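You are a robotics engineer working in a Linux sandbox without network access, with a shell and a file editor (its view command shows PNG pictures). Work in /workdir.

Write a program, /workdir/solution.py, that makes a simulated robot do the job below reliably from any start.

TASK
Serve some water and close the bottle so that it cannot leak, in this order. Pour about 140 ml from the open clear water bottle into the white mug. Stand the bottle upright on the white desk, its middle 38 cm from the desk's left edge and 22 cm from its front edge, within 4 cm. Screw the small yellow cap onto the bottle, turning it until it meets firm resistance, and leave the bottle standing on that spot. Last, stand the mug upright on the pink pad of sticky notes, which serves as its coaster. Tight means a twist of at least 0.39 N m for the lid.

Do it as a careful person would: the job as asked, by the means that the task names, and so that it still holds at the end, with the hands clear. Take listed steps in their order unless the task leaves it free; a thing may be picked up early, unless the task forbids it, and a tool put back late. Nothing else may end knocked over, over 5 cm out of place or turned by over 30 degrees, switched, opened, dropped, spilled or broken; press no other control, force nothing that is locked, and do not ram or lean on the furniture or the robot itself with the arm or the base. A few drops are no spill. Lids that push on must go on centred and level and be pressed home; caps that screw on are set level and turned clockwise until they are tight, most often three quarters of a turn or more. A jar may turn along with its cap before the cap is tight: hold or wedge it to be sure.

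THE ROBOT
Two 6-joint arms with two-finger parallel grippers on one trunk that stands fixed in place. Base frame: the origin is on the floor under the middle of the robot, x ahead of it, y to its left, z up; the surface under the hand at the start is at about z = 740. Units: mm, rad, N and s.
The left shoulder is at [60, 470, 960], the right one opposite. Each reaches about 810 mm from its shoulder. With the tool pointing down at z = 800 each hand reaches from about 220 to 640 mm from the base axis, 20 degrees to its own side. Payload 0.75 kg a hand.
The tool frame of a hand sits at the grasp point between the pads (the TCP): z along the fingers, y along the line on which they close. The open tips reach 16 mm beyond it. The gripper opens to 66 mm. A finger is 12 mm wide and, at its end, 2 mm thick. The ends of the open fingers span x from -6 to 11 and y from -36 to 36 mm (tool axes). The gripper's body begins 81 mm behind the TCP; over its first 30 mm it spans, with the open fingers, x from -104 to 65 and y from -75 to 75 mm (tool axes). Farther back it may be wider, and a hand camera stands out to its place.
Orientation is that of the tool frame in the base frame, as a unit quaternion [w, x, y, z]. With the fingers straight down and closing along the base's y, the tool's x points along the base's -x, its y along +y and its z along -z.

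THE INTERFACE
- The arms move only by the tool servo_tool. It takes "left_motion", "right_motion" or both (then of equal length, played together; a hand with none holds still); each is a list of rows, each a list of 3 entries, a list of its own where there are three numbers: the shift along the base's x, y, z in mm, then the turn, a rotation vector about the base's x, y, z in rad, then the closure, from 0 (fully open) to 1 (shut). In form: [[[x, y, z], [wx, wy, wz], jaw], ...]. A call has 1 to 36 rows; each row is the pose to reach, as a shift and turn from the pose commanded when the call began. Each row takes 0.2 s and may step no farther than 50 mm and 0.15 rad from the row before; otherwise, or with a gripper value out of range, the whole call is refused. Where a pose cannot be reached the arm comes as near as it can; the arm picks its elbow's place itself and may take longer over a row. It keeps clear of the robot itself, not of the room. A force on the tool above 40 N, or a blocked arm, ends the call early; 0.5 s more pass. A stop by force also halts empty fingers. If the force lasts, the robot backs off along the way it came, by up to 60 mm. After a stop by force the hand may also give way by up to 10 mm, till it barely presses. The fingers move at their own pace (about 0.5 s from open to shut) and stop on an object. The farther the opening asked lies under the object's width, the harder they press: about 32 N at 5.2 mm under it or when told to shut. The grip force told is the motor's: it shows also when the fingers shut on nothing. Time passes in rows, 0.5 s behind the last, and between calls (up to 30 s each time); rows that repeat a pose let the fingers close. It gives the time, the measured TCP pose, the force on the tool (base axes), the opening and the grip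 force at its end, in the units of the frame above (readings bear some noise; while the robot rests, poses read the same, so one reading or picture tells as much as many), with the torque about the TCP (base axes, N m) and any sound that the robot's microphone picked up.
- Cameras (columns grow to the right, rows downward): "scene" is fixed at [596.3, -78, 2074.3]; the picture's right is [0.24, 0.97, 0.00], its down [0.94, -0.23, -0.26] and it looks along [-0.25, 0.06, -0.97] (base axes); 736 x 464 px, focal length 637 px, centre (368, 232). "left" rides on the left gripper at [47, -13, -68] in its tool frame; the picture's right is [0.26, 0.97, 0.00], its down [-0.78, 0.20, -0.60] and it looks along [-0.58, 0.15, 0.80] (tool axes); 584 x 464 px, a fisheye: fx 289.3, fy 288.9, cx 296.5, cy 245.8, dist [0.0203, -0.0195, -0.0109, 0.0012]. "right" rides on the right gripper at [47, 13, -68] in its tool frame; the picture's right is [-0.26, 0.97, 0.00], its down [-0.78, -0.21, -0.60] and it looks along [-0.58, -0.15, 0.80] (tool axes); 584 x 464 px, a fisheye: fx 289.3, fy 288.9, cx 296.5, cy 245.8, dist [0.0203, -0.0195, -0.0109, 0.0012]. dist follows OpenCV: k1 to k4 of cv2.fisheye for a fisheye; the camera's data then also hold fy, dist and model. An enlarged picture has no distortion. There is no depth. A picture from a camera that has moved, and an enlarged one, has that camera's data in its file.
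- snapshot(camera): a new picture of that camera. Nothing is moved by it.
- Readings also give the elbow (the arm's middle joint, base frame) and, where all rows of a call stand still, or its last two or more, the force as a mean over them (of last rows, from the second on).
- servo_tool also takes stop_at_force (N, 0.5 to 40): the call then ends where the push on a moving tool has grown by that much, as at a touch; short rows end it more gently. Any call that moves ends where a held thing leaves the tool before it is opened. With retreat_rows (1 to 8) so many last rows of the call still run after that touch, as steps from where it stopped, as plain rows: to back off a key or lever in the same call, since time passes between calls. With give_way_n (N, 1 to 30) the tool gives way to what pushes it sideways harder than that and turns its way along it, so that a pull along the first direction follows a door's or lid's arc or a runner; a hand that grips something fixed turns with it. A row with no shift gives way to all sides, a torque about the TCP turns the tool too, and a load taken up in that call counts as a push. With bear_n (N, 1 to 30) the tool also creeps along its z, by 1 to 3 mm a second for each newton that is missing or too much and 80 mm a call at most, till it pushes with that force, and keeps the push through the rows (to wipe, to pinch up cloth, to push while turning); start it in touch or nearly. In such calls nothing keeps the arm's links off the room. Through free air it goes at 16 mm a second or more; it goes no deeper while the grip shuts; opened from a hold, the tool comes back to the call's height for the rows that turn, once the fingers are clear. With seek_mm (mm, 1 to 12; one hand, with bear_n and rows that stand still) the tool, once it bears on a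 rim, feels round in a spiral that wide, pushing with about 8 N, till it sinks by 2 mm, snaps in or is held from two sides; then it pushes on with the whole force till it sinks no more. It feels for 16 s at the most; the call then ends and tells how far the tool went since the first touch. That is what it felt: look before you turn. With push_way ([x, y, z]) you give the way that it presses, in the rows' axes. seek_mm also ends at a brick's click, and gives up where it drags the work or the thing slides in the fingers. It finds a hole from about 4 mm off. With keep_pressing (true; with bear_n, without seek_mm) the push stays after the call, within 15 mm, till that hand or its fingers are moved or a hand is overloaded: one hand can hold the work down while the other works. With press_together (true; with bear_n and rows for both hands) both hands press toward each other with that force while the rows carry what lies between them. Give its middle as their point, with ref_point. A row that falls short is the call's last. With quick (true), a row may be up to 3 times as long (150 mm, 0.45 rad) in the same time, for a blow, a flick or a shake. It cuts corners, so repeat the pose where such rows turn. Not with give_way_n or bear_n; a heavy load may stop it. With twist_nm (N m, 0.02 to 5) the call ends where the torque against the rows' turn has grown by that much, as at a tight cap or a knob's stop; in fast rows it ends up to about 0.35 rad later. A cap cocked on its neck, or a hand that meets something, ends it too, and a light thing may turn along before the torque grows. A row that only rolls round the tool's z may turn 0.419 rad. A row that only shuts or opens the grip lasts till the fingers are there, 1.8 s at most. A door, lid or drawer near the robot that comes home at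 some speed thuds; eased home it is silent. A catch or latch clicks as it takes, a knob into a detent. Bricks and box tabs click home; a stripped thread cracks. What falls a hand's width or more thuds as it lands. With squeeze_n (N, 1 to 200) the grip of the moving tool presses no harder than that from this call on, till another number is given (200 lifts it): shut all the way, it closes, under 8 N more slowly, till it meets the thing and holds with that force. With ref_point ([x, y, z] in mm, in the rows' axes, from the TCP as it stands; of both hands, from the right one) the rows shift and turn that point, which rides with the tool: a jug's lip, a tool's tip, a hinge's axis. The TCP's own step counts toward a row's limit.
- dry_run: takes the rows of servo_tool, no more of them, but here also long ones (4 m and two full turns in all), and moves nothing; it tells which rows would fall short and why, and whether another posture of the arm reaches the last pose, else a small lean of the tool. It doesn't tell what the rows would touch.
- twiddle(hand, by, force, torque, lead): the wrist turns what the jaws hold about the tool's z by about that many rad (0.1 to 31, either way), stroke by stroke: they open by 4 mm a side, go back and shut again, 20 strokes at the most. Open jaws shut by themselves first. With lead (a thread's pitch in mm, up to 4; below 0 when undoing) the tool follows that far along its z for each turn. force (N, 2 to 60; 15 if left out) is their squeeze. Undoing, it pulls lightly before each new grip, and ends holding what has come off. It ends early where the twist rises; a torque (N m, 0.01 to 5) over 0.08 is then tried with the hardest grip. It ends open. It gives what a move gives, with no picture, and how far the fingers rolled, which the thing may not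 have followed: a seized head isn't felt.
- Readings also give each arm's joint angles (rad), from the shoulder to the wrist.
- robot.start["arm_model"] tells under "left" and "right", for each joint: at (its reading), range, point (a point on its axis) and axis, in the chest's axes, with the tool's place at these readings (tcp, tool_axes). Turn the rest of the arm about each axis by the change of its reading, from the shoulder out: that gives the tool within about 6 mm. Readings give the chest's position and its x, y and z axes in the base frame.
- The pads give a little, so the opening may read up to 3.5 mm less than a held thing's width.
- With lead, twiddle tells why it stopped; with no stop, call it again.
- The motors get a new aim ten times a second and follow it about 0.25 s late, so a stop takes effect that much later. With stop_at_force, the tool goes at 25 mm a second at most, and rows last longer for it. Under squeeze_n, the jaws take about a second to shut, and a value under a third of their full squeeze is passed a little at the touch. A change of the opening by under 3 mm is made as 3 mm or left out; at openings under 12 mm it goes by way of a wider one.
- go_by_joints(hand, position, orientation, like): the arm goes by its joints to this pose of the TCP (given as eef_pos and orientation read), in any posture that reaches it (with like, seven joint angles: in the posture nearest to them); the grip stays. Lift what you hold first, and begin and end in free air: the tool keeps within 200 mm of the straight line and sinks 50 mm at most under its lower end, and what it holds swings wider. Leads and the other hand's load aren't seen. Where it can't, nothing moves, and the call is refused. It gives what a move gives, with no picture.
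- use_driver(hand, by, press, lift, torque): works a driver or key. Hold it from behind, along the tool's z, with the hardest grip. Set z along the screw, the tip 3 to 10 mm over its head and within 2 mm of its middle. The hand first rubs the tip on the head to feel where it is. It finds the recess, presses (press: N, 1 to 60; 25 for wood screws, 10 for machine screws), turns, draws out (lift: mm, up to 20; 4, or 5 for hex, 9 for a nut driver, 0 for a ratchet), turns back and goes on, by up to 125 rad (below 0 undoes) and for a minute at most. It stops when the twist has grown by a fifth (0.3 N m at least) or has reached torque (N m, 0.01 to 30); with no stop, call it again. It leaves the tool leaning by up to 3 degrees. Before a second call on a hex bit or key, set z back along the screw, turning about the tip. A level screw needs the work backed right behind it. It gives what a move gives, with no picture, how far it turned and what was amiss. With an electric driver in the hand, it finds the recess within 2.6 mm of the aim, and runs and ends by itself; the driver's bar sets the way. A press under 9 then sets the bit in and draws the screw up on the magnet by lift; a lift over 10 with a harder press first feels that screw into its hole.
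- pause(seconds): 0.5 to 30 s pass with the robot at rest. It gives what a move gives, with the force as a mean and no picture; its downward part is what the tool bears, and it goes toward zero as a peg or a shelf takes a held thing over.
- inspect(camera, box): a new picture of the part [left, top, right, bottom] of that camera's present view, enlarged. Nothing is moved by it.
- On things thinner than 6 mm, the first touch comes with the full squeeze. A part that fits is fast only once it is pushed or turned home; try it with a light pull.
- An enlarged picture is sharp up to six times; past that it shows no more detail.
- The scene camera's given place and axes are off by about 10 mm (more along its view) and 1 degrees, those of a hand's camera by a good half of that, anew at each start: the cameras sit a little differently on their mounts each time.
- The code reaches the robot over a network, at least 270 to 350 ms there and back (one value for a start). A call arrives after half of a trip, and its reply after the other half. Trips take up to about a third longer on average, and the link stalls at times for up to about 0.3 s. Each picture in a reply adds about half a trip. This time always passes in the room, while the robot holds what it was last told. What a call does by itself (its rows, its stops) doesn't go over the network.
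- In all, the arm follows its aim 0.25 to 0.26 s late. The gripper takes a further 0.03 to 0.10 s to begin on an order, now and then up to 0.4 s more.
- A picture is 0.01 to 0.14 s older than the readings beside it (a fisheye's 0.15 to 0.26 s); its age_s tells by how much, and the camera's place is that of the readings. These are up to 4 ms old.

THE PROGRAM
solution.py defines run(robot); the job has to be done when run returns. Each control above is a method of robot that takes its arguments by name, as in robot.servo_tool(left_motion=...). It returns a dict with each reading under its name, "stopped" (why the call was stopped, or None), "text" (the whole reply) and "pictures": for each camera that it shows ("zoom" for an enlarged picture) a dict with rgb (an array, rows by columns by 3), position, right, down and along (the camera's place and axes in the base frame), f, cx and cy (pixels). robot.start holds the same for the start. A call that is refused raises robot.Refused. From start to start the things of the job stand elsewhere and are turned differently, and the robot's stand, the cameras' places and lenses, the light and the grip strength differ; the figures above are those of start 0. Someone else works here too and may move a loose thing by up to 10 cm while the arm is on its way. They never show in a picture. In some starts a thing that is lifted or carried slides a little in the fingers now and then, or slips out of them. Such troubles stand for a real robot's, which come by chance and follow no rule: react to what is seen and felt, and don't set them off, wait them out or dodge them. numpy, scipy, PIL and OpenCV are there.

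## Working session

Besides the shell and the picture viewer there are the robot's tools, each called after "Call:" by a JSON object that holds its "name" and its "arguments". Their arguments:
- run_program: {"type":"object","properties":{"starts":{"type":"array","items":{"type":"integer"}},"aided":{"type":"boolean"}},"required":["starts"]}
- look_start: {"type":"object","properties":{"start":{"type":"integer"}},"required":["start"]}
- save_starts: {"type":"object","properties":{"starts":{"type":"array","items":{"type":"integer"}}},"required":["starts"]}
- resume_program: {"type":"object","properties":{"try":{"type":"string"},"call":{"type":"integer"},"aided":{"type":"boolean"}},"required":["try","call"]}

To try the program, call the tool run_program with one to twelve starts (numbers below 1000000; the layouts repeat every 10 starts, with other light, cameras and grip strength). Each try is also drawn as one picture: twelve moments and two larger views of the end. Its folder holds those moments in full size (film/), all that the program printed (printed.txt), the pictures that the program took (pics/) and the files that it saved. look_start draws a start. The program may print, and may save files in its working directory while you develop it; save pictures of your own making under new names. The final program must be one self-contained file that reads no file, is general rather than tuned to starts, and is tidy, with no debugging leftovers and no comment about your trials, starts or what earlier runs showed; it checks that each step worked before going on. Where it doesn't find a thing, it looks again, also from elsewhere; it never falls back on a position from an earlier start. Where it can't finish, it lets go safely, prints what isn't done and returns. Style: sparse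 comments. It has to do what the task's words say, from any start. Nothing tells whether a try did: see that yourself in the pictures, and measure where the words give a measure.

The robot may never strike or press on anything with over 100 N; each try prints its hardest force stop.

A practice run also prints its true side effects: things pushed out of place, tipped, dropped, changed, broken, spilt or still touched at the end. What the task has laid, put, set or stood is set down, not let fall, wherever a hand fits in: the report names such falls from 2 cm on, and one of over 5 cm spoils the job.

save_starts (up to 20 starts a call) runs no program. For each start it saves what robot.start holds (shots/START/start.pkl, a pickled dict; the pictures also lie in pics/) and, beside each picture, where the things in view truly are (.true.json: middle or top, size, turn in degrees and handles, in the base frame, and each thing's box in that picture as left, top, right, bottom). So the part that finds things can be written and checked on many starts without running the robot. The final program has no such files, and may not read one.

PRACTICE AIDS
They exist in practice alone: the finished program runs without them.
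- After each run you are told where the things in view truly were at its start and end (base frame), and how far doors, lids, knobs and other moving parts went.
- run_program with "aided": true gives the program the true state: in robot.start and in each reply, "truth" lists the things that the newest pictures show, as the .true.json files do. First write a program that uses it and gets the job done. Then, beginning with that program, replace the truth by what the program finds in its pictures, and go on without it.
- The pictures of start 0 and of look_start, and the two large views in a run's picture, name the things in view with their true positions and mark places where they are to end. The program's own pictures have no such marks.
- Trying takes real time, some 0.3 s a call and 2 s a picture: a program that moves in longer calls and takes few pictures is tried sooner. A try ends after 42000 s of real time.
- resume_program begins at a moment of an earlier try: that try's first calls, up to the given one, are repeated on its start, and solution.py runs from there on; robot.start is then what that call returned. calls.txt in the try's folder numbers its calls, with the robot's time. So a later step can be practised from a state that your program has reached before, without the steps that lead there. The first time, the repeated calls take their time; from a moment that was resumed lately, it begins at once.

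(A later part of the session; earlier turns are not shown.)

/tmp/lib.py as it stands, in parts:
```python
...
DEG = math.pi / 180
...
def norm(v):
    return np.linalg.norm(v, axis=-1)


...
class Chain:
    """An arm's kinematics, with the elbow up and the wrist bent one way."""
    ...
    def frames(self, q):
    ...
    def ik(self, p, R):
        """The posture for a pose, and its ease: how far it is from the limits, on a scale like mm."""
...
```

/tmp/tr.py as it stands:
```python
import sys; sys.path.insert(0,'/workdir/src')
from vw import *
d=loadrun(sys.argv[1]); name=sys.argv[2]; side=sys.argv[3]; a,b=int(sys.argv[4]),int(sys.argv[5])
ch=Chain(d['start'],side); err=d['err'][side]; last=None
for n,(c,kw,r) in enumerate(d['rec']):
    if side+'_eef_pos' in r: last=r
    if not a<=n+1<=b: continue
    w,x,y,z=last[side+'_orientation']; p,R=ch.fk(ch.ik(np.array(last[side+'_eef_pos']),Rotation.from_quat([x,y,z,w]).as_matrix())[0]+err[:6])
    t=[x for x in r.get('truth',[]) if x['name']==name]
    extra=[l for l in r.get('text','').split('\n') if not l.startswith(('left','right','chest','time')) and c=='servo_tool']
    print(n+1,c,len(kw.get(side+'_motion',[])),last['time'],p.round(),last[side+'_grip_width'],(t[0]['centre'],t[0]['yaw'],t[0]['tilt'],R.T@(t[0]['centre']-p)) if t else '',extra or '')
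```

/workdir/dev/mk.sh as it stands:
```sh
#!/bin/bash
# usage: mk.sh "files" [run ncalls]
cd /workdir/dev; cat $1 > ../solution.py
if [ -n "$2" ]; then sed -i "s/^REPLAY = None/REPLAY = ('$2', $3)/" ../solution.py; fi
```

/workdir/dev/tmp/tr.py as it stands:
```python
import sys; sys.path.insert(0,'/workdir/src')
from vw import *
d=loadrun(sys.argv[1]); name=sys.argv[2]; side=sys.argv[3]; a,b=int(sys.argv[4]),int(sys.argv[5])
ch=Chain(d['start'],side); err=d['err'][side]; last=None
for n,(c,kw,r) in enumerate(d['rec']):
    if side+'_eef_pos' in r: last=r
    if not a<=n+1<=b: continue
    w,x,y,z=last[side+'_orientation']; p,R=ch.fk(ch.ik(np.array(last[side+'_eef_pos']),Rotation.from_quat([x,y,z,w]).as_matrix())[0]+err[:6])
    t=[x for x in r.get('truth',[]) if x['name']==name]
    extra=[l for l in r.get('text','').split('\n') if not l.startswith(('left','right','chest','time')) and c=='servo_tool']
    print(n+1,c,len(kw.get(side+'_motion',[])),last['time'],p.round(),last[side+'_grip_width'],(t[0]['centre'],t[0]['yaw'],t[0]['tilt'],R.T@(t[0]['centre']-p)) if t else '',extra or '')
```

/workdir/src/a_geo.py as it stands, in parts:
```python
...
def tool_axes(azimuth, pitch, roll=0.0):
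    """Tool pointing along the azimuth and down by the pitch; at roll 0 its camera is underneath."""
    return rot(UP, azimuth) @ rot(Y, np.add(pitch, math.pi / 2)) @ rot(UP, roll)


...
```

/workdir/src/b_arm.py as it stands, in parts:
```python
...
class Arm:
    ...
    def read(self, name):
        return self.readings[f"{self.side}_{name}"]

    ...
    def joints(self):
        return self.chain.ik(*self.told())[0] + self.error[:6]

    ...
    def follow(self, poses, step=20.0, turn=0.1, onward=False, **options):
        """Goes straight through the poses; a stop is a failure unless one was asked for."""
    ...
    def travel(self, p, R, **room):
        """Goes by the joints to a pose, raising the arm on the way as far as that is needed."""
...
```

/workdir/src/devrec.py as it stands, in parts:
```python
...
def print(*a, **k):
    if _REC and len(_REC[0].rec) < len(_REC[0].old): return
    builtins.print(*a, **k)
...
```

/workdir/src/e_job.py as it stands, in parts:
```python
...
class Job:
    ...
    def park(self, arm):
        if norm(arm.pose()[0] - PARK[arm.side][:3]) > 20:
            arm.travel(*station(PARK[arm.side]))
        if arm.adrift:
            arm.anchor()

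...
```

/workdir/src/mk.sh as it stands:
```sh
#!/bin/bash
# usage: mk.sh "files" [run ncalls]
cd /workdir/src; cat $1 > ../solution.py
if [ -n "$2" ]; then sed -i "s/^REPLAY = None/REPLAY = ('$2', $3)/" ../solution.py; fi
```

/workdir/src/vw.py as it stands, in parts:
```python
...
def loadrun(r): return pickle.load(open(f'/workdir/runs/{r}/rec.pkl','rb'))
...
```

View /workdir/runs/028_start34/film.png

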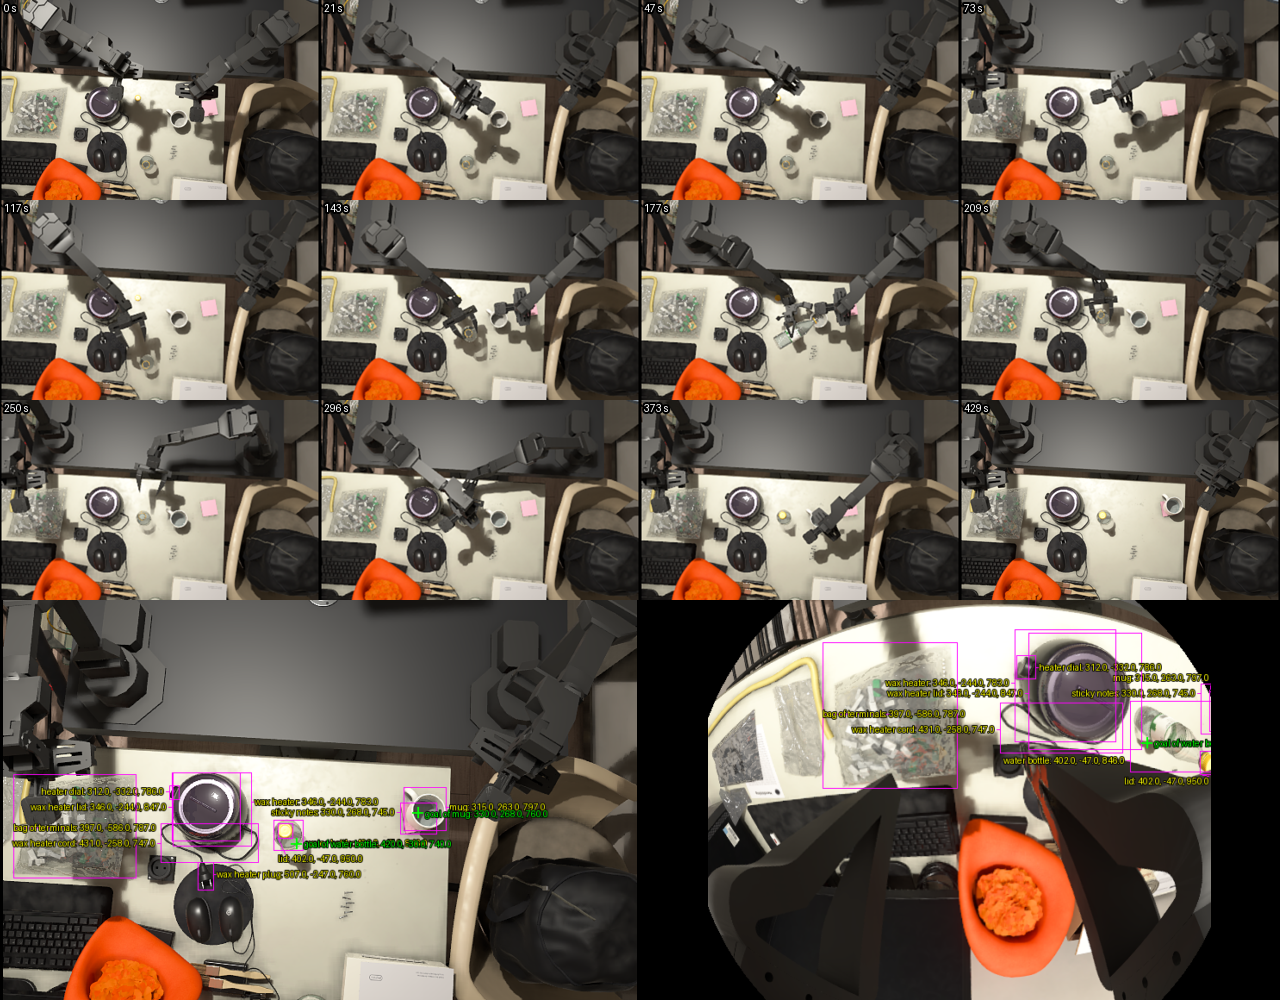

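Call:
{"name": "run_program", "arguments": {"starts": [35,37], "aided": true}}

```text
start 35: the program ran to its end; ended at 973 s after 468 calls; force stops 10, the hardest at 40 N; side effects: water bottle is still touched; picture: runs/029_start35/film.png
truly, at the start (base frame, mm): water bottle middle [582.0, -73.0, 846.0], turned -170.0 degrees; mug middle [396.0, 21.0, 787.0], turned -11.0 degrees; white desk top top [580.0, -550.0, 740.0], turned -90.0 degrees; sticky notes middle [416.0, 201.0, 745.0], turned -176.0 degrees; bag of terminals middle [397.0, -636.0, 787.0], turned -90.0 degrees; clear zip bag middle [377.0, -842.0, 749.0], its own corners [[275.0, -768.0, 744.0], [263.0, -887.0, 741.0], [468.0, -931.0, 740.0], [480.0, -814.0, 779.0]], 74% lying open; stiff cable offcut middle [320.0, -1025.0, 769.0], turned -90.0 degrees; screw middle [563.0, 48.0, 742.0], turned -95.0 degrees; screw middle [575.0, 57.0, 742.0], turned -80.0 degrees; lid middle [300.0, -140.0, 746.0], turned -90.0 degrees; screw middle [587.0, 45.0, 742.0], turned -70.0 degrees; right alt key middle [633.0, -734.0, 764.0], slid to -0.0 (shut 0.0, open 3.0); right fn key middle [634.0, -756.0, 764.0], slid to -0.0 (shut 0.0, open 3.0)
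truly, at the end (base frame, mm): water bottle middle [581.0, -73.0, 860.0], turned -171.0 degrees; mug middle [396.0, 21.0, 787.0], turned -11.0 degrees; white desk top top [580.0, -550.0, 740.0], turned -90.0 degrees; sticky notes middle [416.0, 201.0, 745.0], turned -176.0 degrees; mouse cord middle [630.0, -186.0, 752.0]; screw middle [542.0, 51.0, 742.0], turned -100.0 degrees; screw middle [553.0, 60.0, 742.0], turned -88.0 degrees; screw middle [528.0, 55.0, 742.0], turned -83.0 degrees; mouse middle [608.0, -226.0, 761.0], turned -82.0 degrees; narrow paint brush middle [728.0, -215.0, 773.0], turned -93.0 degrees; round mouse mat middle [575.0, -273.0, 741.0], turned -90.0 degrees; lacquer tin lid middle [825.0, -19.0, 888.0], turned -96.0 degrees; narrow paint brush middle [757.0, -205.0, 773.0], turned -95.0 degrees; lacquer tin middle [825.0, -19.0, 854.0], turned -96.0 degrees; mouse plug middle [784.0, -149.0, 744.0], turned 95.0 degrees; old modem middle [742.0, -230.0, 754.0], turned -93.0 degrees
truly, parts that move: right alt key slides from 0 (shut) to 3 (open) mm: -0 at the start, -0 to -0 on the way, -0 at the end; right fn key slides from 0 (shut) to 3 (open) mm: -0 at the start, -0 to -0 on the way, -0 at the end; heater dial turns from 0 (shut) to 240 (open) degrees: 0 at the start, 0 to 0 on the way, 0 at the end; carton flap turns from 0 (shut) to 170 (open) degrees: 26.9 at the start, 26.9 to 26.9 on the way, 26.9 at the end
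 -0.1   0.01] [0.6, -6.7, 5.3]
[416] lowered 44 [-1.31  0.52 43.64] [-0.06 -0.07 -0.05] [3.2, -6.3, 4.6]
[417] lowered 35 [-1.64  0.39 36.38] [-0.13  0.08 -0.08] [2.0, -6.5, 3.9]
[418] lowered 26 [-1.88  0.67 26.53] [ 0.    0.04 -0.16] [0.0, -1.9, 6.2]
[419] lowered 17 [-1.18 -1.18 18.05] [-0.16  0.09  0.03] [-7.5, 21.8, 5.3]
[420] lowered 8 [-0.3  -2.74 12.35] [-0.58 -0.24  0.32] [-2.4, 8.6, 5.0]
[421] lowered -1 [-1.03 -2.15  0.72] [-0.2  -0.15 -0.09] [-6.8, 20.8, 7.3]
[422] lowered -10 [-0.52 -4.95  0.69] [-0.98 -0.39 -0.26] [-4.8, 13.7, 11.3]
[426] look left cap [310.53 -87.96 746.43] [1.23 1.32 0.  ] 0.89 False
[427] FORCED cap right -15
[429] look right cap [312.12 -86.55 746.43] [1.59 1.41 0.  ] 0.98 False
[431] look right cap [311.51 -86.43 746.43] [-0.61  0.12  0.  ] 0.96 False
[437] took cap 30.3 [-0.64 -0.09  0.44] -40.0 -0.9659258262890682
[440] lowered 54 [-0.69 -1.14 54.02] [-0.17  0.01  0.03] [2.1, 5.4, 6.2]
[441] lowered 45 [-0.26 -1.6  45.89] [-0.01  0.15 -0.1 ] [2.7, 5.1, 5.4]
[442] lowered 36 [-0.37 -1.2  36.43] [-0.2   0.14 -0.04] [1.1, 2.9, 5.5]
[443] lowered 27 [-0.05 -1.59 27.59] [-0.12  0.04 -0.06] [2.8, 4.9, 4.9]
[444] lowered 18 [ 0.16 -2.38 17.33] [-0.39  0.25 -0.11] [-1.2, -1.0, 5.0]
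[445] lowered 9 [ 0.68 -1.67  9.18] [-0.15  0.   -0.11] [2.7, 4.7, 4.5]
[446] lowered 0 [ 1.11 -1.53  1.96] [ 0.09  0.07 -0.22] [-7.4, -10.7, 4.7]
[447] lowered -9 [ 1.9  -0.56  0.54] [ 0.1  -0.07 -0.04] [-10.5, -14.3, 21.8]
[451] look right cap [ 300.06 -143.52  746.43] [-1.2   0.73  0.  ] 0.92 False
[452] FORCED left bottle
[454] look left bottle [592.74 -82.02 933.99] [ 10.2  -11.36  -2.56] 0.72 True
[456] look left bottle [586.64 -73.17 937.71] [ 2.6  -3.57  1.16] 0.67 True
[461] took bottle 55.5 [-0.46  0.38 -0.48] -59.99999999999999 -0.3420201433256686
[462] FORCED failed stopped in row 4 (left hand): the force on the tool passed its limit at 40 N (the readings are from after the stop); the commanded pose is now the measured one
Trouble while pouring: stopped in row 10 (left hand): the force on the tool passed its limit at 40 N (the readings are from after the stop); the commanded pose is now the measured one
[464] == pouring 964.9
Trouble while pouring: stopped in row 5 (left hand): the force on the tool passed its limit at 40 N (the readings are from after the stop); the commanded pose is now the measured one
Not done: pouring, standing the bottle, closing the bottle, letting go of the bottle, standing the mug on the pad, clearing the hands

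start 37: the program ran to its end; ended at 761 s after 386 calls; force stops 1, the hardest at 40 N; side effects: none; picture: runs/029_start37/film.png
truly, at the start (base frame, mm): water bottle middle [561.0, -19.0, 846.0], turned 86.0 degrees; mug middle [332.0, 101.0, 787.0], turned -97.0 degrees; sticky notes middle [498.0, 224.0, 745.0], turned -134.0 degrees; wax heater lid middle [346.0, -294.0, 847.0], turned -90.0 degrees; lid middle [300.0, -140.0, 746.0], turned -90.0 degrees; wax heater middle [346.0, -294.0, 783.0], turned -90.0 degrees; heater dial middle [312.0, -382.0, 786.0], turned to 0.0 degrees (shut 0.0, open 240.0); wax heater cord middle [431.0, -308.0, 747.0]
truly, at the end (base frame, mm): water bottle middle [424.0, -87.0, 846.0], turned 50.0 degrees; mug middle [486.0, 213.0, 797.0], turned -137.0 degrees; white desk top top [580.0, -550.0, 740.0], turned -90.0 degrees; sticky notes middle [498.0, 224.0, 745.0], turned -134.0 degrees; wax heater lid middle [346.0, -294.0, 847.0], turned -90.0 degrees; heater dial middle [312.0, -382.0, 786.0], turned to 0.0 degrees (shut 0.0, open 240.0); wax heater middle [346.0, -294.0, 783.0], turned -90.0 degrees; lid middle [424.0, -87.0, 950.0], turned 114.0 degrees; wax heater cord middle [431.0, -308.0, 747.0]; bag of terminals middle [397.0, -636.0, 787.0], turned -90.0 degrees; wax heater plug middle [506.0, -297.0, 760.0], turned -72.0 degrees
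truly, parts that move: heater dial turns from 0 (shut) to 240 (open) degrees: 0 at the start, 0 to 0 on the way, 0 at the end; carton flap turns from 0 (shut) to 170 (open) degrees: 26.9 at the start, 26.9 to 26.9 on the way, 26.9 at the end
8] [ 0.11 -0.14  0.11] [-7.0, -16.6, 5.5]
[297] lowered 17 [-0.51  0.92 18.18] [ 0.12 -0.11  0.12] [-6.7, -14.7, 5.9]
[298] lowered 8 [ 0.34  2.18 12.03] [-0.13 -0.24  0.42] [-7.7, -18.0, 9.7]
[299] lowered -1 [ 3.27  3.35 11.14] [-0.4  -0.87  0.74] [-6.1, -17.5, 15.3]
[303] look right bottle [433.71 -91.95 938.25] [16.42 -9.72 -2.8 ] 0.68 True
[303] == closing the bottle 561.8
[305] look right cap [ 303.46 -137.21  749.15] [-0.02 -0.86  0.  ] 0.87 False
[307] look right cap [ 302.94 -138.07  749.15] [-0.52 -0.86  0.  ] 0.87 False
[311] took cap 30.4 [ 0.11 -0.28 -2.03] 73.87984480021028 -1.0
[315] look left bottle [433.31 -93.23 938.49] [ 16.16 -10.76  -2.56] 0.73 True
[317] look left bottle [430.57 -91.23 940.89] [13.07 -9.25 -0.16] 0.92 True
[322] took bottle 57.1 [ 0.56 -0.15 -0.5 ] -37.118925391074434 -0.13917310096006547
[326] align [ 1.76  0.84 -1.52] 0.78 [ 4.6  -7.76  0.  ] 0.4
[330] pressed [-0.35  0.81  6.91] [17.5, 17.5, 12.3]
[331] felt [ 3.17  1.12 -0.29] stopped in row 2 (right hand): it sank and bears again, or is held from two sides; the commanded pose is now the measured one
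[333] turn 60 0.09 None [0.64 0.41 1.14] [0.11, 0.43, -0.22] 57.1
[334] turn 120 0.07 None [ 0.38 -0.51  1.03] [0.15, 0.21, -0.1] 57.1
[335] turn 180 0.05 None [ 0.23 -0.6   1.19] [0.32, 0.28, -0.15] 56.8
[336] turn 240 0.05 None [-1.03 -1.6   0.99] [0.27, 0.06, -0.1] 57.1
[337] turn 257 -0.22 stopped in row 5 (right hand): the torque grew by the amount asked; the commanded pose is now the measured one [-0.65 -0.57  0.54] [0.11, -0.06, 0.01] 57.1
[338] turn 261 0.61 None [ 0.13 -0.51  1.04] [0.02, 0.34, -0.53] 57.1
[338] == letting go of the bottle 659.6
[354] find bottle [424.29 -85.03 940.79] 0.8390019438987555
[355] == standing the mug on the pad 701.0
[357] look left mug [322.59 145.34 837.41] [0.28 0.37 0.  ] 0.91 False
[359] look left mug [322.74 145.4  837.41] [0.15 0.07 0.  ] 0.63 False
[362] took mug 4.0 [-1.03  0.34 -1.36] -29.999999999999996 -1.0
[365] pad [500.   226.   751.15] [496.   224.   751.15]
[367] lowered 43 [-0.2   0.62 41.13] [ 0.13 -0.17  0.13] [5.2, -1.5, 1.8]
[368] lowered 34 [-0.58  0.39 32.94] [0.24 0.03 0.12] [-0.4, -0.4, 0.7]
[369] lowered 25 [ 0.24 -0.64 24.03] [ 0.12 -0.17  0.11] [5.1, -1.7, 1.3]
[370] lowered 16 [ 1.94  0.14 20.41] [-0.16 -0.66  0.09] [9.8, -2.3, 8.4]
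[374] look left mug [500.02 226.4  846.15] [0.55 1.35 0.  ] 0.6 False
[375] == clearing the hands 732.5
[385] find bottle [424.23 -84.93 941.11] 0.8380718231201172
Done.
```

```bash
cd /workdir; ls -la runs/029_start35 | head -12; for s in 35 37; do echo "=== $s"; cut -c1-170 runs/029_start$s/printed.txt | grep -v -e '\] turn ' -e '\] lowered' -e gauge -e 'tilt' -e '  ring' -e '\] look' ; done
```

```text
total 83184
drwxr-xr-x  4 agent agent     4096 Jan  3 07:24 .
drwxr-xr-x 55 agent agent     4096 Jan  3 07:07 ..
-rw-r--r--  1 agent agent    10447 Jan  1  1970 calls.txt
drwxr-xr-x  2 agent agent     4096 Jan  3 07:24 film
-rw-r--r--  1 agent agent  1643653 Jan  1  1970 film.png
-rw-r--r--  1 agent agent 71643386 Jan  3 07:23 full.pkl
drwxr-xr-x  2 agent agent     4096 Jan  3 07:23 pics
-rw-r--r--  1 agent agent    16996 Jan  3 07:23 printed.txt
-rw-r--r--  1 agent agent 11751524 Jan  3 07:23 rec.pkl
-rw-r--r--  1 agent agent    74729 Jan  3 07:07 solution.py
=== 35
[0] == finding the things 0.0
[42] calibration 0.6882868525896414 6275
[42] bottle [581.86 -68.18 936.55] 0.5
[42] mug [377.41  25.62 833.45] 0.57
[42] cap [ 301.18 -138.15  748.19] 0.58
[42] handle 0.54460263 350
[42] pad [412.   200.   748.43] goal [419.35 -83.9  738.43]
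[42] == pouring 91.0
[42] FORCED cap right 28
[51] took cap 30.3 [ 0.26 -0.69 -1.48] -90.0 -0.8829475928589272
[66] FORCED cap right -28
[75] took cap 30.3 [-0.92  1.26 -0.38] -50.0 -0.8829475928589272
[90] FORCED cap right 40
[98] took cap 30.3 [-0.15  0.18  0.38] -180.0 -0.766044443118978
[113] FORCED cap left 28
[123] took cap 30.7 [-0.06  0.36  0.22] 0.0 -0.8829475928589272
[138] FORCED cap right -15
[148] took cap 30.3 [ 0.06  1.44 -2.58] -40.0 -0.9659258262890682
[163] FORCED left bottle
[171] took bottle 55.9 [ 0.03 -0.97  0.96] -59.99999999999999 -0.3420201433256686
[173] FORCED failed stopped in row 7 (left hand): the force on the tool passed its limit at 40 N (the readings are from after the stop); the commanded pose is now the mea
Trouble while pouring: stopped in row 17 (left hand): the force on the tool passed its limit at 40 N (the readings are from after the stop); the commanded pose is now the
[175] == pouring 378.5
[185] FORCED cap right 28
[192] took cap 30.3 [ 0.44 -1.69 -0.6 ] -90.0 -0.8829475928589272
[207] FORCED cap right -28
[214] took cap 30.3 [-0.14  0.63 -1.62] -40.0 -0.8829475928589272
[229] FORCED cap right 40
[238] took cap 30.7 [-0.47  0.17 -1.05] -180.0 -0.766044443118978
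[253] FORCED cap left 28
[265] took cap 30.7 [-0.49 -1.07  1.31] 0.0 -0.8829475928589272
[280] FORCED cap right -15
[287] took cap 30.7 [ 0.34  0.73 -0.85] -40.0 -0.9659258262890682
[302] FORCED left bottle
[312] took bottle 55.1 [1.43 0.57 0.6 ] -59.99999999999999 -0.3420201433256686
[313] FORCED failed stopped in row 4 (left hand): the force on the tool passed its limit at 40 N (the readings are from after the stop); the commanded pose is now the mea
Trouble while pouring: stopped in row 5 (left hand): the force on the tool passed its limit at 40 N (the readings are from after the stop); the commanded pose is now the 
[315] == pouring 662.5
Trouble while pouring: stopped in row 17 (left hand): the force on the tool passed its limit at 40 N (the readings are from after the stop); the commanded pose is now the
[317] == pouring 668.0
Trouble while pouring: stopped in row 9 (left hand): the force on the tool passed its limit at 40 N (the readings are from after the stop); the commanded pose is now the 
[319] == pouring 671.5
[328] FORCED cap right 28
[336] took cap 30.3 [-0.74 -1.88 -0.95] -90.0 -0.8829475928589272
[351] FORCED cap right -28
[361] took cap 30.3 [ 0.17 -0.14 -0.42] -40.0 -0.8829475928589272
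[376] FORCED cap right 40
[384] took cap 30.3 [-0.17 -0.19  0.3 ] -180.0 -0.766044443118978
[399] FORCED cap left 28
[412] took cap 30.3 [-0.75 -0.11  0.03] 0.0 -0.8829475928589272
[427] FORCED cap right -15
[437] took cap 30.3 [-0.64 -0.09  0.44] -40.0 -0.9659258262890682
[452] FORCED left bottle
[461] took bottle 55.5 [-0.46  0.38 -0.48] -59.99999999999999 -0.3420201433256686
[462] FORCED failed stopped in row 4 (left hand): the force on the tool passed its limit at 40 N (the readings are from after the stop); the commanded pose is now the mea
Trouble while pouring: stopped in row 10 (left hand): the force on the tool passed its limit at 40 N (the readings are from after the stop); the commanded pose is now the
[464] == pouring 964.9
Trouble while pouring: stopped in row 5 (left hand): the force on the tool passed its limit at 40 N (the readings are from after the stop); the commanded pose is now the 
Not done: pouring, standing the bottle, closing the bottle, letting go of the bottle, standing the mug on the pad, clearing the hands
=== 37
[0] == finding the things 0.0
[42] calibration 0.7269899618266648 7073
[42] bottle [561.   -16.68 941.56] 0.53
[42] mug [333.72 119.82 836.77] 0.75
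[42] cap [ 301.82 -139.34  748.03] 0.82
[42] handle 0.72771037 265
[42] pad [496.   224.   751.15] goal [421.99 -79.78 741.15]
[42] == pouring 89.1
[42] FORCED cap right 28
[49] took cap 30.7 [ 1.95  0.3  -0.06] -80.0 -0.8829475928589272
[59] FORCED failed stopped in row 3 (right hand): the force on the tool passed its limit at 40 N (the readings are from after the stop); the commanded pose is now the mea
[74] FORCED cap right -28
[82] took cap 30.4 [ 0.39 -1.37 -1.  ] 100.0 -0.8829475928589272
[97] FORCED cap right 40
[104] took cap 30.4 [-0.18 -0.31 -0.26] -180.0 -0.766044443118978
[119] FORCED cap left 28
[126] took cap 30.4 [ 0.61 -1.37  1.19] -50.0 -0.8829475928589272
[141] FORCED cap right -15
[149] took cap 30.4 [-0.9   1.82 -1.38] -29.999999999999996 -0.9659258262890682
[164] FORCED left bottle
[175] took bottle 55.8 [ 1.12 -0.88  1.03] -70.0 -0.3420201433256686
[190] FORCED right mug
[199] took mug 7.3 [ 0.11 -1.34  0.71] 50.0 -0.8660254037844382
[201] FORCED failed stopped in row 8 (right hand): the held thing left the tool; the commanded pose is now the measured one
[213] find mug [321.73 143.88 837.41] 0.6154996156692504
[213] handle 0.8046352 260
[221] took bottle 55.4 [-0.9   0.83  0.05] 10.753818735525096 -0.25881904510252074
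[225] slide [-2.42 -2.66 -4.56] 0.62
The mug holds about 146 ml.
[290] == standing the bottle 537.0
[303] == closing the bottle 561.8
[311] took cap 30.4 [ 0.11 -0.28 -2.03] 73.87984480021028 -1.0
[322] took bottle 57.1 [ 0.56 -0.15 -0.5 ] -37.118925391074434 -0.13917310096006547
[326] align [ 1.76  0.84 -1.52] 0.78 [ 4.6  -7.76  0.  ] 0.4
[330] pressed [-0.35  0.81  6.91] [17.5, 17.5, 12.3]
[331] felt [ 3.17  1.12 -0.29] stopped in row 2 (right hand): it sank and bears again, or is held from two sides; the commanded pose is now the measured one
[338] == letting go of the bottle 659.6
[354] find bottle [424.29 -85.03 940.79] 0.8390019438987555
[355] == standing the mug on the pad 701.0
[362] took mug 4.0 [-1.03  0.34 -1.36] -29.999999999999996 -1.0
[365] pad [500.   226.   751.15] [496.   224.   751.15]
[375] == clearing the hands 732.5
[385] find bottle [424.23 -84.93 941.11] 0.8380718231201172
Done.
```

```bash
cd /workdir; cat > /tmp/f3.py <<'EOF'
import sys; sys.path.insert(0,'/workdir/src')
from vw import *
d=loadrun(sys.argv[1]); side=sys.argv[2]; a,b=int(sys.argv[3]),int(sys.argv[4]); ch=Chain(d['start'],side)
for n,(c,kw,r) in enumerate(d['rec']):
    if a<=n+1<=b and side+'_eef_pos' in r:
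        w,x,y,z=r[side+'_orientation']; R=Rotation.from_quat([x,y,z,w]).as_matrix(); p=np.array(r[side+'_eef_pos']); q,e=ch.ik(p,R)
        far=norm(p-R[:,2]*ch.HAND-ch.shoulder); F=np.array(r[side+'_contact_force']); T=np.array(r[side+'_torque'])
        _,_,ax,pt=ch.frames(q); tau=(ax*(np.cross((p-pt)/1000,F)+T)).sum(1)
        t={x['name']:x['centre'] for x in r.get('truth',[])}
        rows=kw.get(side+'_motion',[])
        print(n+1,len(rows),p,'ease',round(ch.REACH-6-far),'q',(q/DEG).round(),'F',F,round(norm(F)),'tau',tau.round(1),t.get('water bottle'),(r['stopped'] or '')[:18], np.round(rows[-1][0]) if rows else '')
EOF
python3 /tmp/f3.py 029_start35 left 164 184; python3 /tmp/f3.py 029_start35 left 305 322;  python3 /tmp/f3.py 029_start37 right 55 62; python3 /tmp/tr.py 029_start37 mug right 198 206
```

```text
198 servo_tool 2 413.6 [303. 143. 813.] 40.3 ([331.0, 100.0, 788.0], -97.0, 2, array([ 25.87, -48.49,  14.22])) ['stops so far: 1, the hardest at 40 N']
199 servo_tool 6 416.0 [304. 143. 812.] 7.3 ([326.0, 99.0, 790.0], -101.0, 6, array([ 28.65, -44.5 ,  10.46])) ['stops so far: 1, the hardest at 40 N']
200 servo_tool 4 417.6 [304. 145. 838.] 6.9 ([327.0, 102.0, 811.0], -101.0, 6, array([ 29.84, -44.28,  14.85])) ['stops so far: 1, the hardest at 40 N']
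201 servo_tool 16 420.5 [318. 121. 879.] 0.0 ([319.0, 125.0, 787.0], -99.0, 0, array([44.07,  1.13, 80.64])) ['stops so far: 1, the hardest at 40 N', 'stopped in row 8 (right hand): the held thing left the tool; the commanded pose is now the measured one']
202 go_by_joints 0 421.5 [318. 121. 879.] 0.0 ([319.0, 125.0, 787.0], -99.0, 0, array([44.07,  1.13, 80.64])) 
203 servo_tool 2 422.7 [318. 121. 879.] 0.0 ([319.0, 125.0, 787.0], -99.0, 0, array([44.07,  1.13, 80.64])) ['stops so far: 1, the hardest at 40 N']
204 servo_tool 3 424.3 [318. 120. 878.] 18.2 ([319.0, 125.0, 787.0], -99.0, 0, array([42.59,  1.72, 81.  ])) ['stops so far: 1, the hardest at 40 N']
205 servo_tool 9 426.9 [316. 118. 987.] 18.2 ([319.0, 125.0, 787.0], -99.0, 0, array([ 90.85,   2.28, 178.28])) ['stops so far: 1, the hardest at 40 N']
206 servo_tool 20 431.7 [ 329. -432. 1119.] 18.2 ([319.0, 125.0, 787.0], -99.0, 0, array([-95.47, 553.08, 324.11])) ['stops so far: 1, the hardest at 40 N']Traceback (most recent call last):
  File "/tmp/f3.py", line 9, in <module>
    t={x['name']:x['centre'] for x in r.get('truth',[])}
                 ~^^^^^^^^^^
KeyError: 'centre'
Traceback (most recent call last):
  File "/tmp/f3.py", line 9, in <module>
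    t={x['name']:x['centre'] for x in r.get('truth',[])}
                 ~^^^^^^^^^^
KeyError: 'centre'
Traceback (most recent call last):
  File "/tmp/f3.py", line 9, in <module>
    t={x['name']:x['centre'] for x in r.get('truth',[])}
                 ~^^^^^^^^^^
KeyError: 'centre'
```

```bash
cd /workdir; sed -i "s/x\['centre'\] for/x.get('centre') for/" /tmp/f3.py; python3 /tmp/f3.py 029_start35 left 164 184; python3 /tmp/f3.py 029_start35 left 308 322;  python3 /tmp/f3.py 029_start37 right 55 62; python3 /tmp/tr.py 029_start37 mug right 194 198 | cut -c1-150
```

```text
164 21 [ 528.8   12.  1017.3] ease 107 q [  38.   29.   82.   93.   22. -103.] F [-12.7  12.9   1.8] 18 tau [ 0.1 -2.2  2.3 -0.4  1.2 -0. ] [582.0, -73.0, 846.0]  [ 245. -332. -113.]
166 7 [576.2 -72.  981.7] ease 25 q [ 42.  52.  48.  60.  21. -66.] F [-19.9  16.8   4.5] 26 tau [ 2.1 -3.9  0.9  0.1  2.   0.1] [582.0, -73.0, 846.0]  [ 47. -86. -32.]
168 4 [579.4 -71.9 945.2] ease 28 q [ 41.  55.  50.  73.  19. -81.] F [ 3.2 -3.2  4.1] 6 tau [ 0.4 -3.  -2.4  0.2  0.  -0.1] [582.0, -73.0, 846.0]  [  4.   5. -45.]
169 2 [578.  -72.2 943.1] ease 27 q [ 41.  55.  49.  72.  20. -80.] F [-2.5  0.5  3.5] 4 tau [ 0.7 -2.7 -1.5  0.3 -0.2  0. ] [582.0, -73.0, 846.0]  [-3. -2. -1.]
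170 8 [579.9 -74.5 869. ] ease 28 q [  42.   62.   50.   96.   18. -105.] F [-14.2  13.9  10.6] 23 tau [ 0.7 -6.2 -1.4  0.2  1.5  0. ] [582.0, -73.0, 846.0]  [  3.  -5. -66.]
171 6 [579.8 -75.4 869.2] ease 27 q [  42.   63.   49.   96.   18. -105.] F [-12.5  12.6   9.7] 20 tau [ 0.2 -5.7 -1.4  0.1  1.  -0. ] [583.0, -73.0, 847.0]  [0. 0. 0.]
172 4 [578.5 -73.1 875.8] ease 28 q [ 42.  61.  50.  88.  18. -97.] F [ 22.5 -19.9 -25. ] 39 tau [-1.9 16.2  6.1 -0.7 -2.2  0.1] [581.0, -71.0, 853.0]  [-0.  1. 59.]
173 17 [573.8 -70.6 870.7] ease 29 q [ 42.  60.  50.  79.  19. -86.] F [-0.3  1.6 -0.7] 2 tau [-0.3  0.7  0.6  0.   0.3  0.1] [576.0, -68.0, 848.0] stopped in row 7 ( [-78. -14.  34.]
174 0 [574.4 -70.5 871.5] ease 29 q [ 42.  60.  51.  80.  18. -87.] F [ 5.7 -3.9 -1.5] 7 tau [-0.7  0.6 -0.5 -0.  -0.2 -0.1] [577.0, -68.0, 849.0]  
175 17 [575.6 -71.  882.2] ease 30 q [ 42.  59.  51.  80.  18. -88.] F [ 0.8 -1.  -0.7] 1 tau [ 0.3  0.4  0.1 -0.1  0.2 -0.1] [578.0, -68.0, 860.0] stopped in row 17  [ 3. -2. 83.]
176 0 [575.6 -71.  882.2] ease 30 q [ 42.  59.  51.  80.  18. -88.] F [-0.3  0.4  0.2] 1 tau [ 0.3 -0.1  0.  -0.1  0.3 -0.1] [578.0, -68.0, 860.0]  
177 16 [579.2 -71.7 895. ] ease 27 q [ 42.  59.  49.  75.  18. -82.] F [  7.8  -7.5 -20.5] 23 tau [-0.6 14.5  7.5 -0.9 -0.4  0.1] [581.0, -70.0, 873.0]  [ 2. -2. 72.]
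178 5 [580.1 -74.  875.3] ease 27 q [ 42.  62.  49.  88.  18. -96.] F [ 3.8 -3.   2.1] 5 tau [-0.6 -2.  -1.8  0.1 -0.5 -0.1] [583.0, -72.0, 853.0]  [ -1.   0. -90.]
179 3 [579.2 -75.6 869.6] ease 26 q [  42.   62.   49.   92.   18. -100.] F [-14.8  13.6  10.3] 23 tau [ 0.8 -5.9 -1.2 -0.   1.  -0.1] [582.0, -73.0, 847.0]  [ 1. -4.  0.]
180 3 [578.9 -76.7 869.2] ease 26 q [  42.   63.   49.   95.   19. -104.] F [-8.7  6.7  9.2] 14 tau [ 0.9 -5.8 -2.2  0.2  0.6 -0.1] [582.0, -74.0, 847.0]  [ 0. -0. -9.]
181 2 [578.9 -76.7 869.2] ease 26 q [  42.   63.   49.   94.   18. -102.] F [-8.1  6.6  5.8] 12 tau [ 0.7 -3.5 -0.9  0.1  0.5 -0. ] [582.0, -74.0, 847.0]  [1. 1. 8.]
182 3 [579.1 -76.8 869.6] ease 26 q [  42.   63.   49.   95.   18. -103.] F [-3.1  2.2  4.2] 6 tau [ 0.4 -2.8 -1.2  0.   0.3 -0.1] [581.0, -74.0, 846.0]  [0. 0. 0.]
183 14 [ 558.8  -34.5 1012.8] ease 55 q [ 40.  40.  63.  68.  21. -75.] F [-1.7 -0.8 -8.4] 9 tau [ 0.9  5.8  3.9 -0.5  0.4  0.1] [581.0, -74.0, 846.0]  [-24.  43. 170.]
184 19 [ 287.5  338.8 1123.5] ease 151 q [ 30. -17.  96.  -0. 102.  -1.] F [11.3 -8.3  8.1] 16 tau [ 0.4 -0.3 -4.8  0.4 -3.2 -0. ] [581.0, -74.0, 846.0]  [-271.  379.   74.]
308 2 [579.5 -74.6 941. ] ease 27 q [ 42.  55.  49.  70.  18. -78.] F [-3.9  4.5  4.5] 7 tau [ 0.1 -3.1 -1.2  0.2  0.5  0. ] [581.0, -74.0, 846.0]  [ 3.  2. -2.]
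309 2 [580.9 -74.8 943. ] ease 27 q [ 42.  55.  49.  73.  17. -80.] F [ 4.2 -1.5  2.4] 5 tau [-1.1 -1.7 -1.5  0.1 -0.2 -0.1] [581.0, -74.0, 846.0]  [ 1. -1.  4.]
310 8 [579.7 -76.8 870.3] ease 26 q [  42.   63.   49.   96.   18. -104.] F [-14.6  11.4  10.5] 21 tau [ 1.7 -6.2 -1.5  0.1  1.2 -0.1] [581.0, -74.0, 847.0]  [  2.  -1. -69.]
311 2 [581.  -75.8 869.2] ease 26 q [  42.   63.   49.   95.   18. -103.] F [-7.6  7.5  7.9] 13 tau [ 0.7 -5.  -1.8  0.2  1.2 -0. ] [582.0, -73.0, 847.0]  [ 2.  2. -2.]
312 6 [581.8 -75.3 868.8] ease 26 q [  42.   63.   48.   94.   18. -102.] F [-10.    7.9   7.8] 15 tau [ 1.5 -4.8 -1.5  0.2  1.3 -0. ] [585.0, -72.0, 847.0]  [0. 0. 0.]
313 4 [580.2 -73.  869. ] ease 27 q [ 42.  62.  49.  89.  18. -97.] F [-4.8  4.4  2.8] 7 tau [ 0.2 -1.5 -0.1  0.   0.3  0. ] [583.0, -70.0, 847.0] stopped in row 4 ( [-0.  0. 60.]
314 0 [580.2 -73.  869. ] ease 27 q [ 42.  62.  49.  89.  18. -97.] F [-5.6  5.9  2.8] 9 tau [-0.2 -1.4  0.2  0.1  0.3  0.1] [583.0, -70.0, 847.0]  
315 17 [579.1 -72.3 872.7] ease 27 q [ 42.  61.  49.  84.  18. -92.] F [ 6.1 -6.  -1.4] 9 tau [-0.   0.3 -0.9 -0.  -0.3 -0.1] [582.0, -69.0, 851.0] stopped in row 5 ( [-1. -0. 84.]
316 0 [579.2 -72.4 872.9] ease 27 q [ 42.  61.  49.  84.  18. -92.] F [ 2.3 -2.9 -0.9] 4 tau [ 0.3  0.4 -0.2  0.1 -0.1  0. ] [582.0, -69.0, 851.0]  
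317 17 [575.6 -71.7 876.3] ease 27 q [ 42.  60.  49.  76.  19. -83.] F [ 5.5 -4.5 -2. ] 7 tau [-0.4  1.  -0.3 -0.1 -0.4 -0.1] [578.0, -68.0, 855.0] stopped in row 17  [-1. -2. 81.]
318 0 [575.6 -71.7 876.3] ease 27 q [ 42.  60.  49.  76.  19. -83.] F [ 1.  -0.2  0.1] 1 tau [-0.3 -0.1 -0.2 -0.1 -0.  -0.1] [578.0, -68.0, 855.0]  
319 17 [575.9 -70.4 876.5] ease 28 q [ 42.  60.  50.  76.  18. -83.] F [-1.4 -0.1 -1.6] 2 tau [ 0.5  1.2  0.9 -0.1  0.   0. ] [578.0, -67.0, 855.0] stopped in row 9 ( [ 3. -2. 77.]
320 0 [575.9 -71.  877.9] ease 28 q [ 42.  60.  50.  77.  18. -84.] F [ 7.4 -6.6 -2.6] 10 tau [-0.6  1.1 -0.6 -0.  -0.7 -0.1] [578.0, -68.0, 856.0]  
321 17 [576.2 -72.7 885.2] ease 27 q [ 42.  60.  49.  78.  19. -85.] F [ 15.4 -14.2 -26.5] 34 tau [-1.4 18.1  8.4 -1.1 -1.4  0.1] [578.0, -70.0, 863.0]  [ 2. -4. 77.]
322 5 [580.  -75.7 869. ] ease 25 q [ 42.  63.  48.  91.  18. -99.] F [-14.6  13.7  11.5] 23 tau [ 1.3 -6.7 -1.7  0.1  1.8 -0.1] [583.0, -73.0, 847.0]  [  3.  -1. -90.]
55 3 [333.6 -82.3 781.8] ease 191 q [ 63.  32. 106. -41.  29.  83.] F [-0.6  0.3  5.5] 6 tau [ 0.1 -2.2 -1.1 -0.1  0.3  0. ] [561.0, -19.0, 846.0]  [ 0. -0. -9.]
56 3 [333.8 -82.6 773.1] ease 191 q [ 63.  33. 106. -43.  28.  85.] F [0.4 1.1 4.7] 5 tau [-0.1 -2.1 -1.3 -0.2  0.2  0.1] [561.0, -19.0, 846.0]  [ 0. -0. -9.]
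57 3 [334.5 -80.6 765. ] ease 190 q [ 63.  34. 106. -44.  28.  87.] F [ -6.5 -10.7   6.4] 14 tau [-0.7 -0.3  3.8  0.5  2.2  0.1] [561.0, -19.0, 846.0]  [ 3.  6. -5.]
58 3 [334.8 -80.7 756.8] ease 189 q [ 63.  35. 106. -46.  27.  89.] F [ -5.  -11.4   8.5] 15 tau [-1.4 -1.2  3.3  0.3  2.4  0.1] [561.0, -19.0, 846.0]  [ 0. -0. -9.]
59 3 [335.7 -79.8 756.8] ease 189 q [ 63.  36. 106. -47.  27.  91.] F [-0.6 -0.5 -0.5] 1 tau [ 0.2  0.4  0.4 -0.1  0.1 -0.1] [561.0, -19.0, 846.0] stopped in row 3 ( [ 0. -0. -9.]
60 0 [336.  -79.8 756.9] ease 189 q [ 63.  36. 106. -47.  27.  91.] F [-0.5 -1.3  2.4] 3 tau [-0.2 -0.8  0.   0.1  0.2  0.1] [561.0, -19.0, 846.0]  
61 36 [ 303.3 -140.   816.1] ease 114 q [ 61.  39.  85. -16.  81. 152.] F [ -9.2 -15.2   2. ] 18 tau [-0.5  1.3  5.3  0.5  2.9 -0.1] [561.0, -19.0, 846.0]  [-33. -62.  55.]
62 3 [ 301.8 -145.   817.5] ease 114 q [ 60.  39.  84. -14.  82. 156.] F [-10.5 -16.    1. ] 19 tau [-0.3  1.9  5.9  0.5  3.1 -0. ] [561.0, -19.0, 846.0]  [-2. -4.  2.]
194 inspect 0 407.4 [304. 146. 892.] 40.3 ([332.0, 101.0, 787.0], -97.0, 0, array([ 67.17, -50.42,  82.66])) 
195 servo_tool 3 409.2 [304. 145. 865.] 40.3 ([332.0, 101.0, 787.0], -97.0, 0, array([ 52.74, -49.66,  59.82])) ['stops so far: 1, the hardest at 40 N
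196 servo_tool 6 411.2 [304. 146. 815.] 40.3 ([332.0, 101.0, 787.0], -97.0, 0, array([ 28.04, -49.83,  15.56])) ['stops so far: 1, the hardest at 40 N
197 servo_tool 2 412.4 [302. 142. 812.] 40.3 ([330.0, 100.0, 788.0], -97.0, 3, array([ 25.17, -48.16,  14.12])) ['stops so far: 1, the hardest at 40 N
198 servo_tool 2 413.6 [303. 143. 813.] 40.3 ([331.0, 100.0, 788.0], -97.0, 2, array([ 25.87, -48.49,  14.22])) ['stops so far: 1, the hardest at 40 N
```

```bash
cd /workdir; cat > src/t_fric.py <<'EOF'

def dbg(*a): pass
np.set_printoptions(precision=1, suppress=True, linewidth=170)
def run(robot):
    job = Job(robot); arm = job.right
    def show(tag, s=None):
        F, T = np.array(arm.read("contact_force")), np.array(arm.read("torque")); q = arm.joints()
        p, _, ax, pt = arm.chain.frames(q)
        print(tag, p.round(), (q / DEG).round(1)[1:5], 'F', round(norm(F)), 'tau', (ax * (np.cross((p - pt) / 1000, F) + T)).sum(1)[1:5], (s or '')[:17])
    job.park(job.left); job.park(arm)
    R = tool_axes(24 * DEG, 20 * DEG)
    arm.travel(np.array([611., -23, 1080]), R)
    arm.follow([(np.array([611., -23, 830]), R)]); show('down')
    for i, p in enumerate([(611, -23, 855), (595, -25, 865), (560, -30, 885)]):
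        try: arm.follow([(np.array(p, float), R)], step=12); show('up')
        except Failed as e: show('up', str(e))
EOF
src/mk.sh "a_geo.py b_arm.py c_cal.py d_see.py e_job.py t_fric.py"
```

```text
(no output)
```

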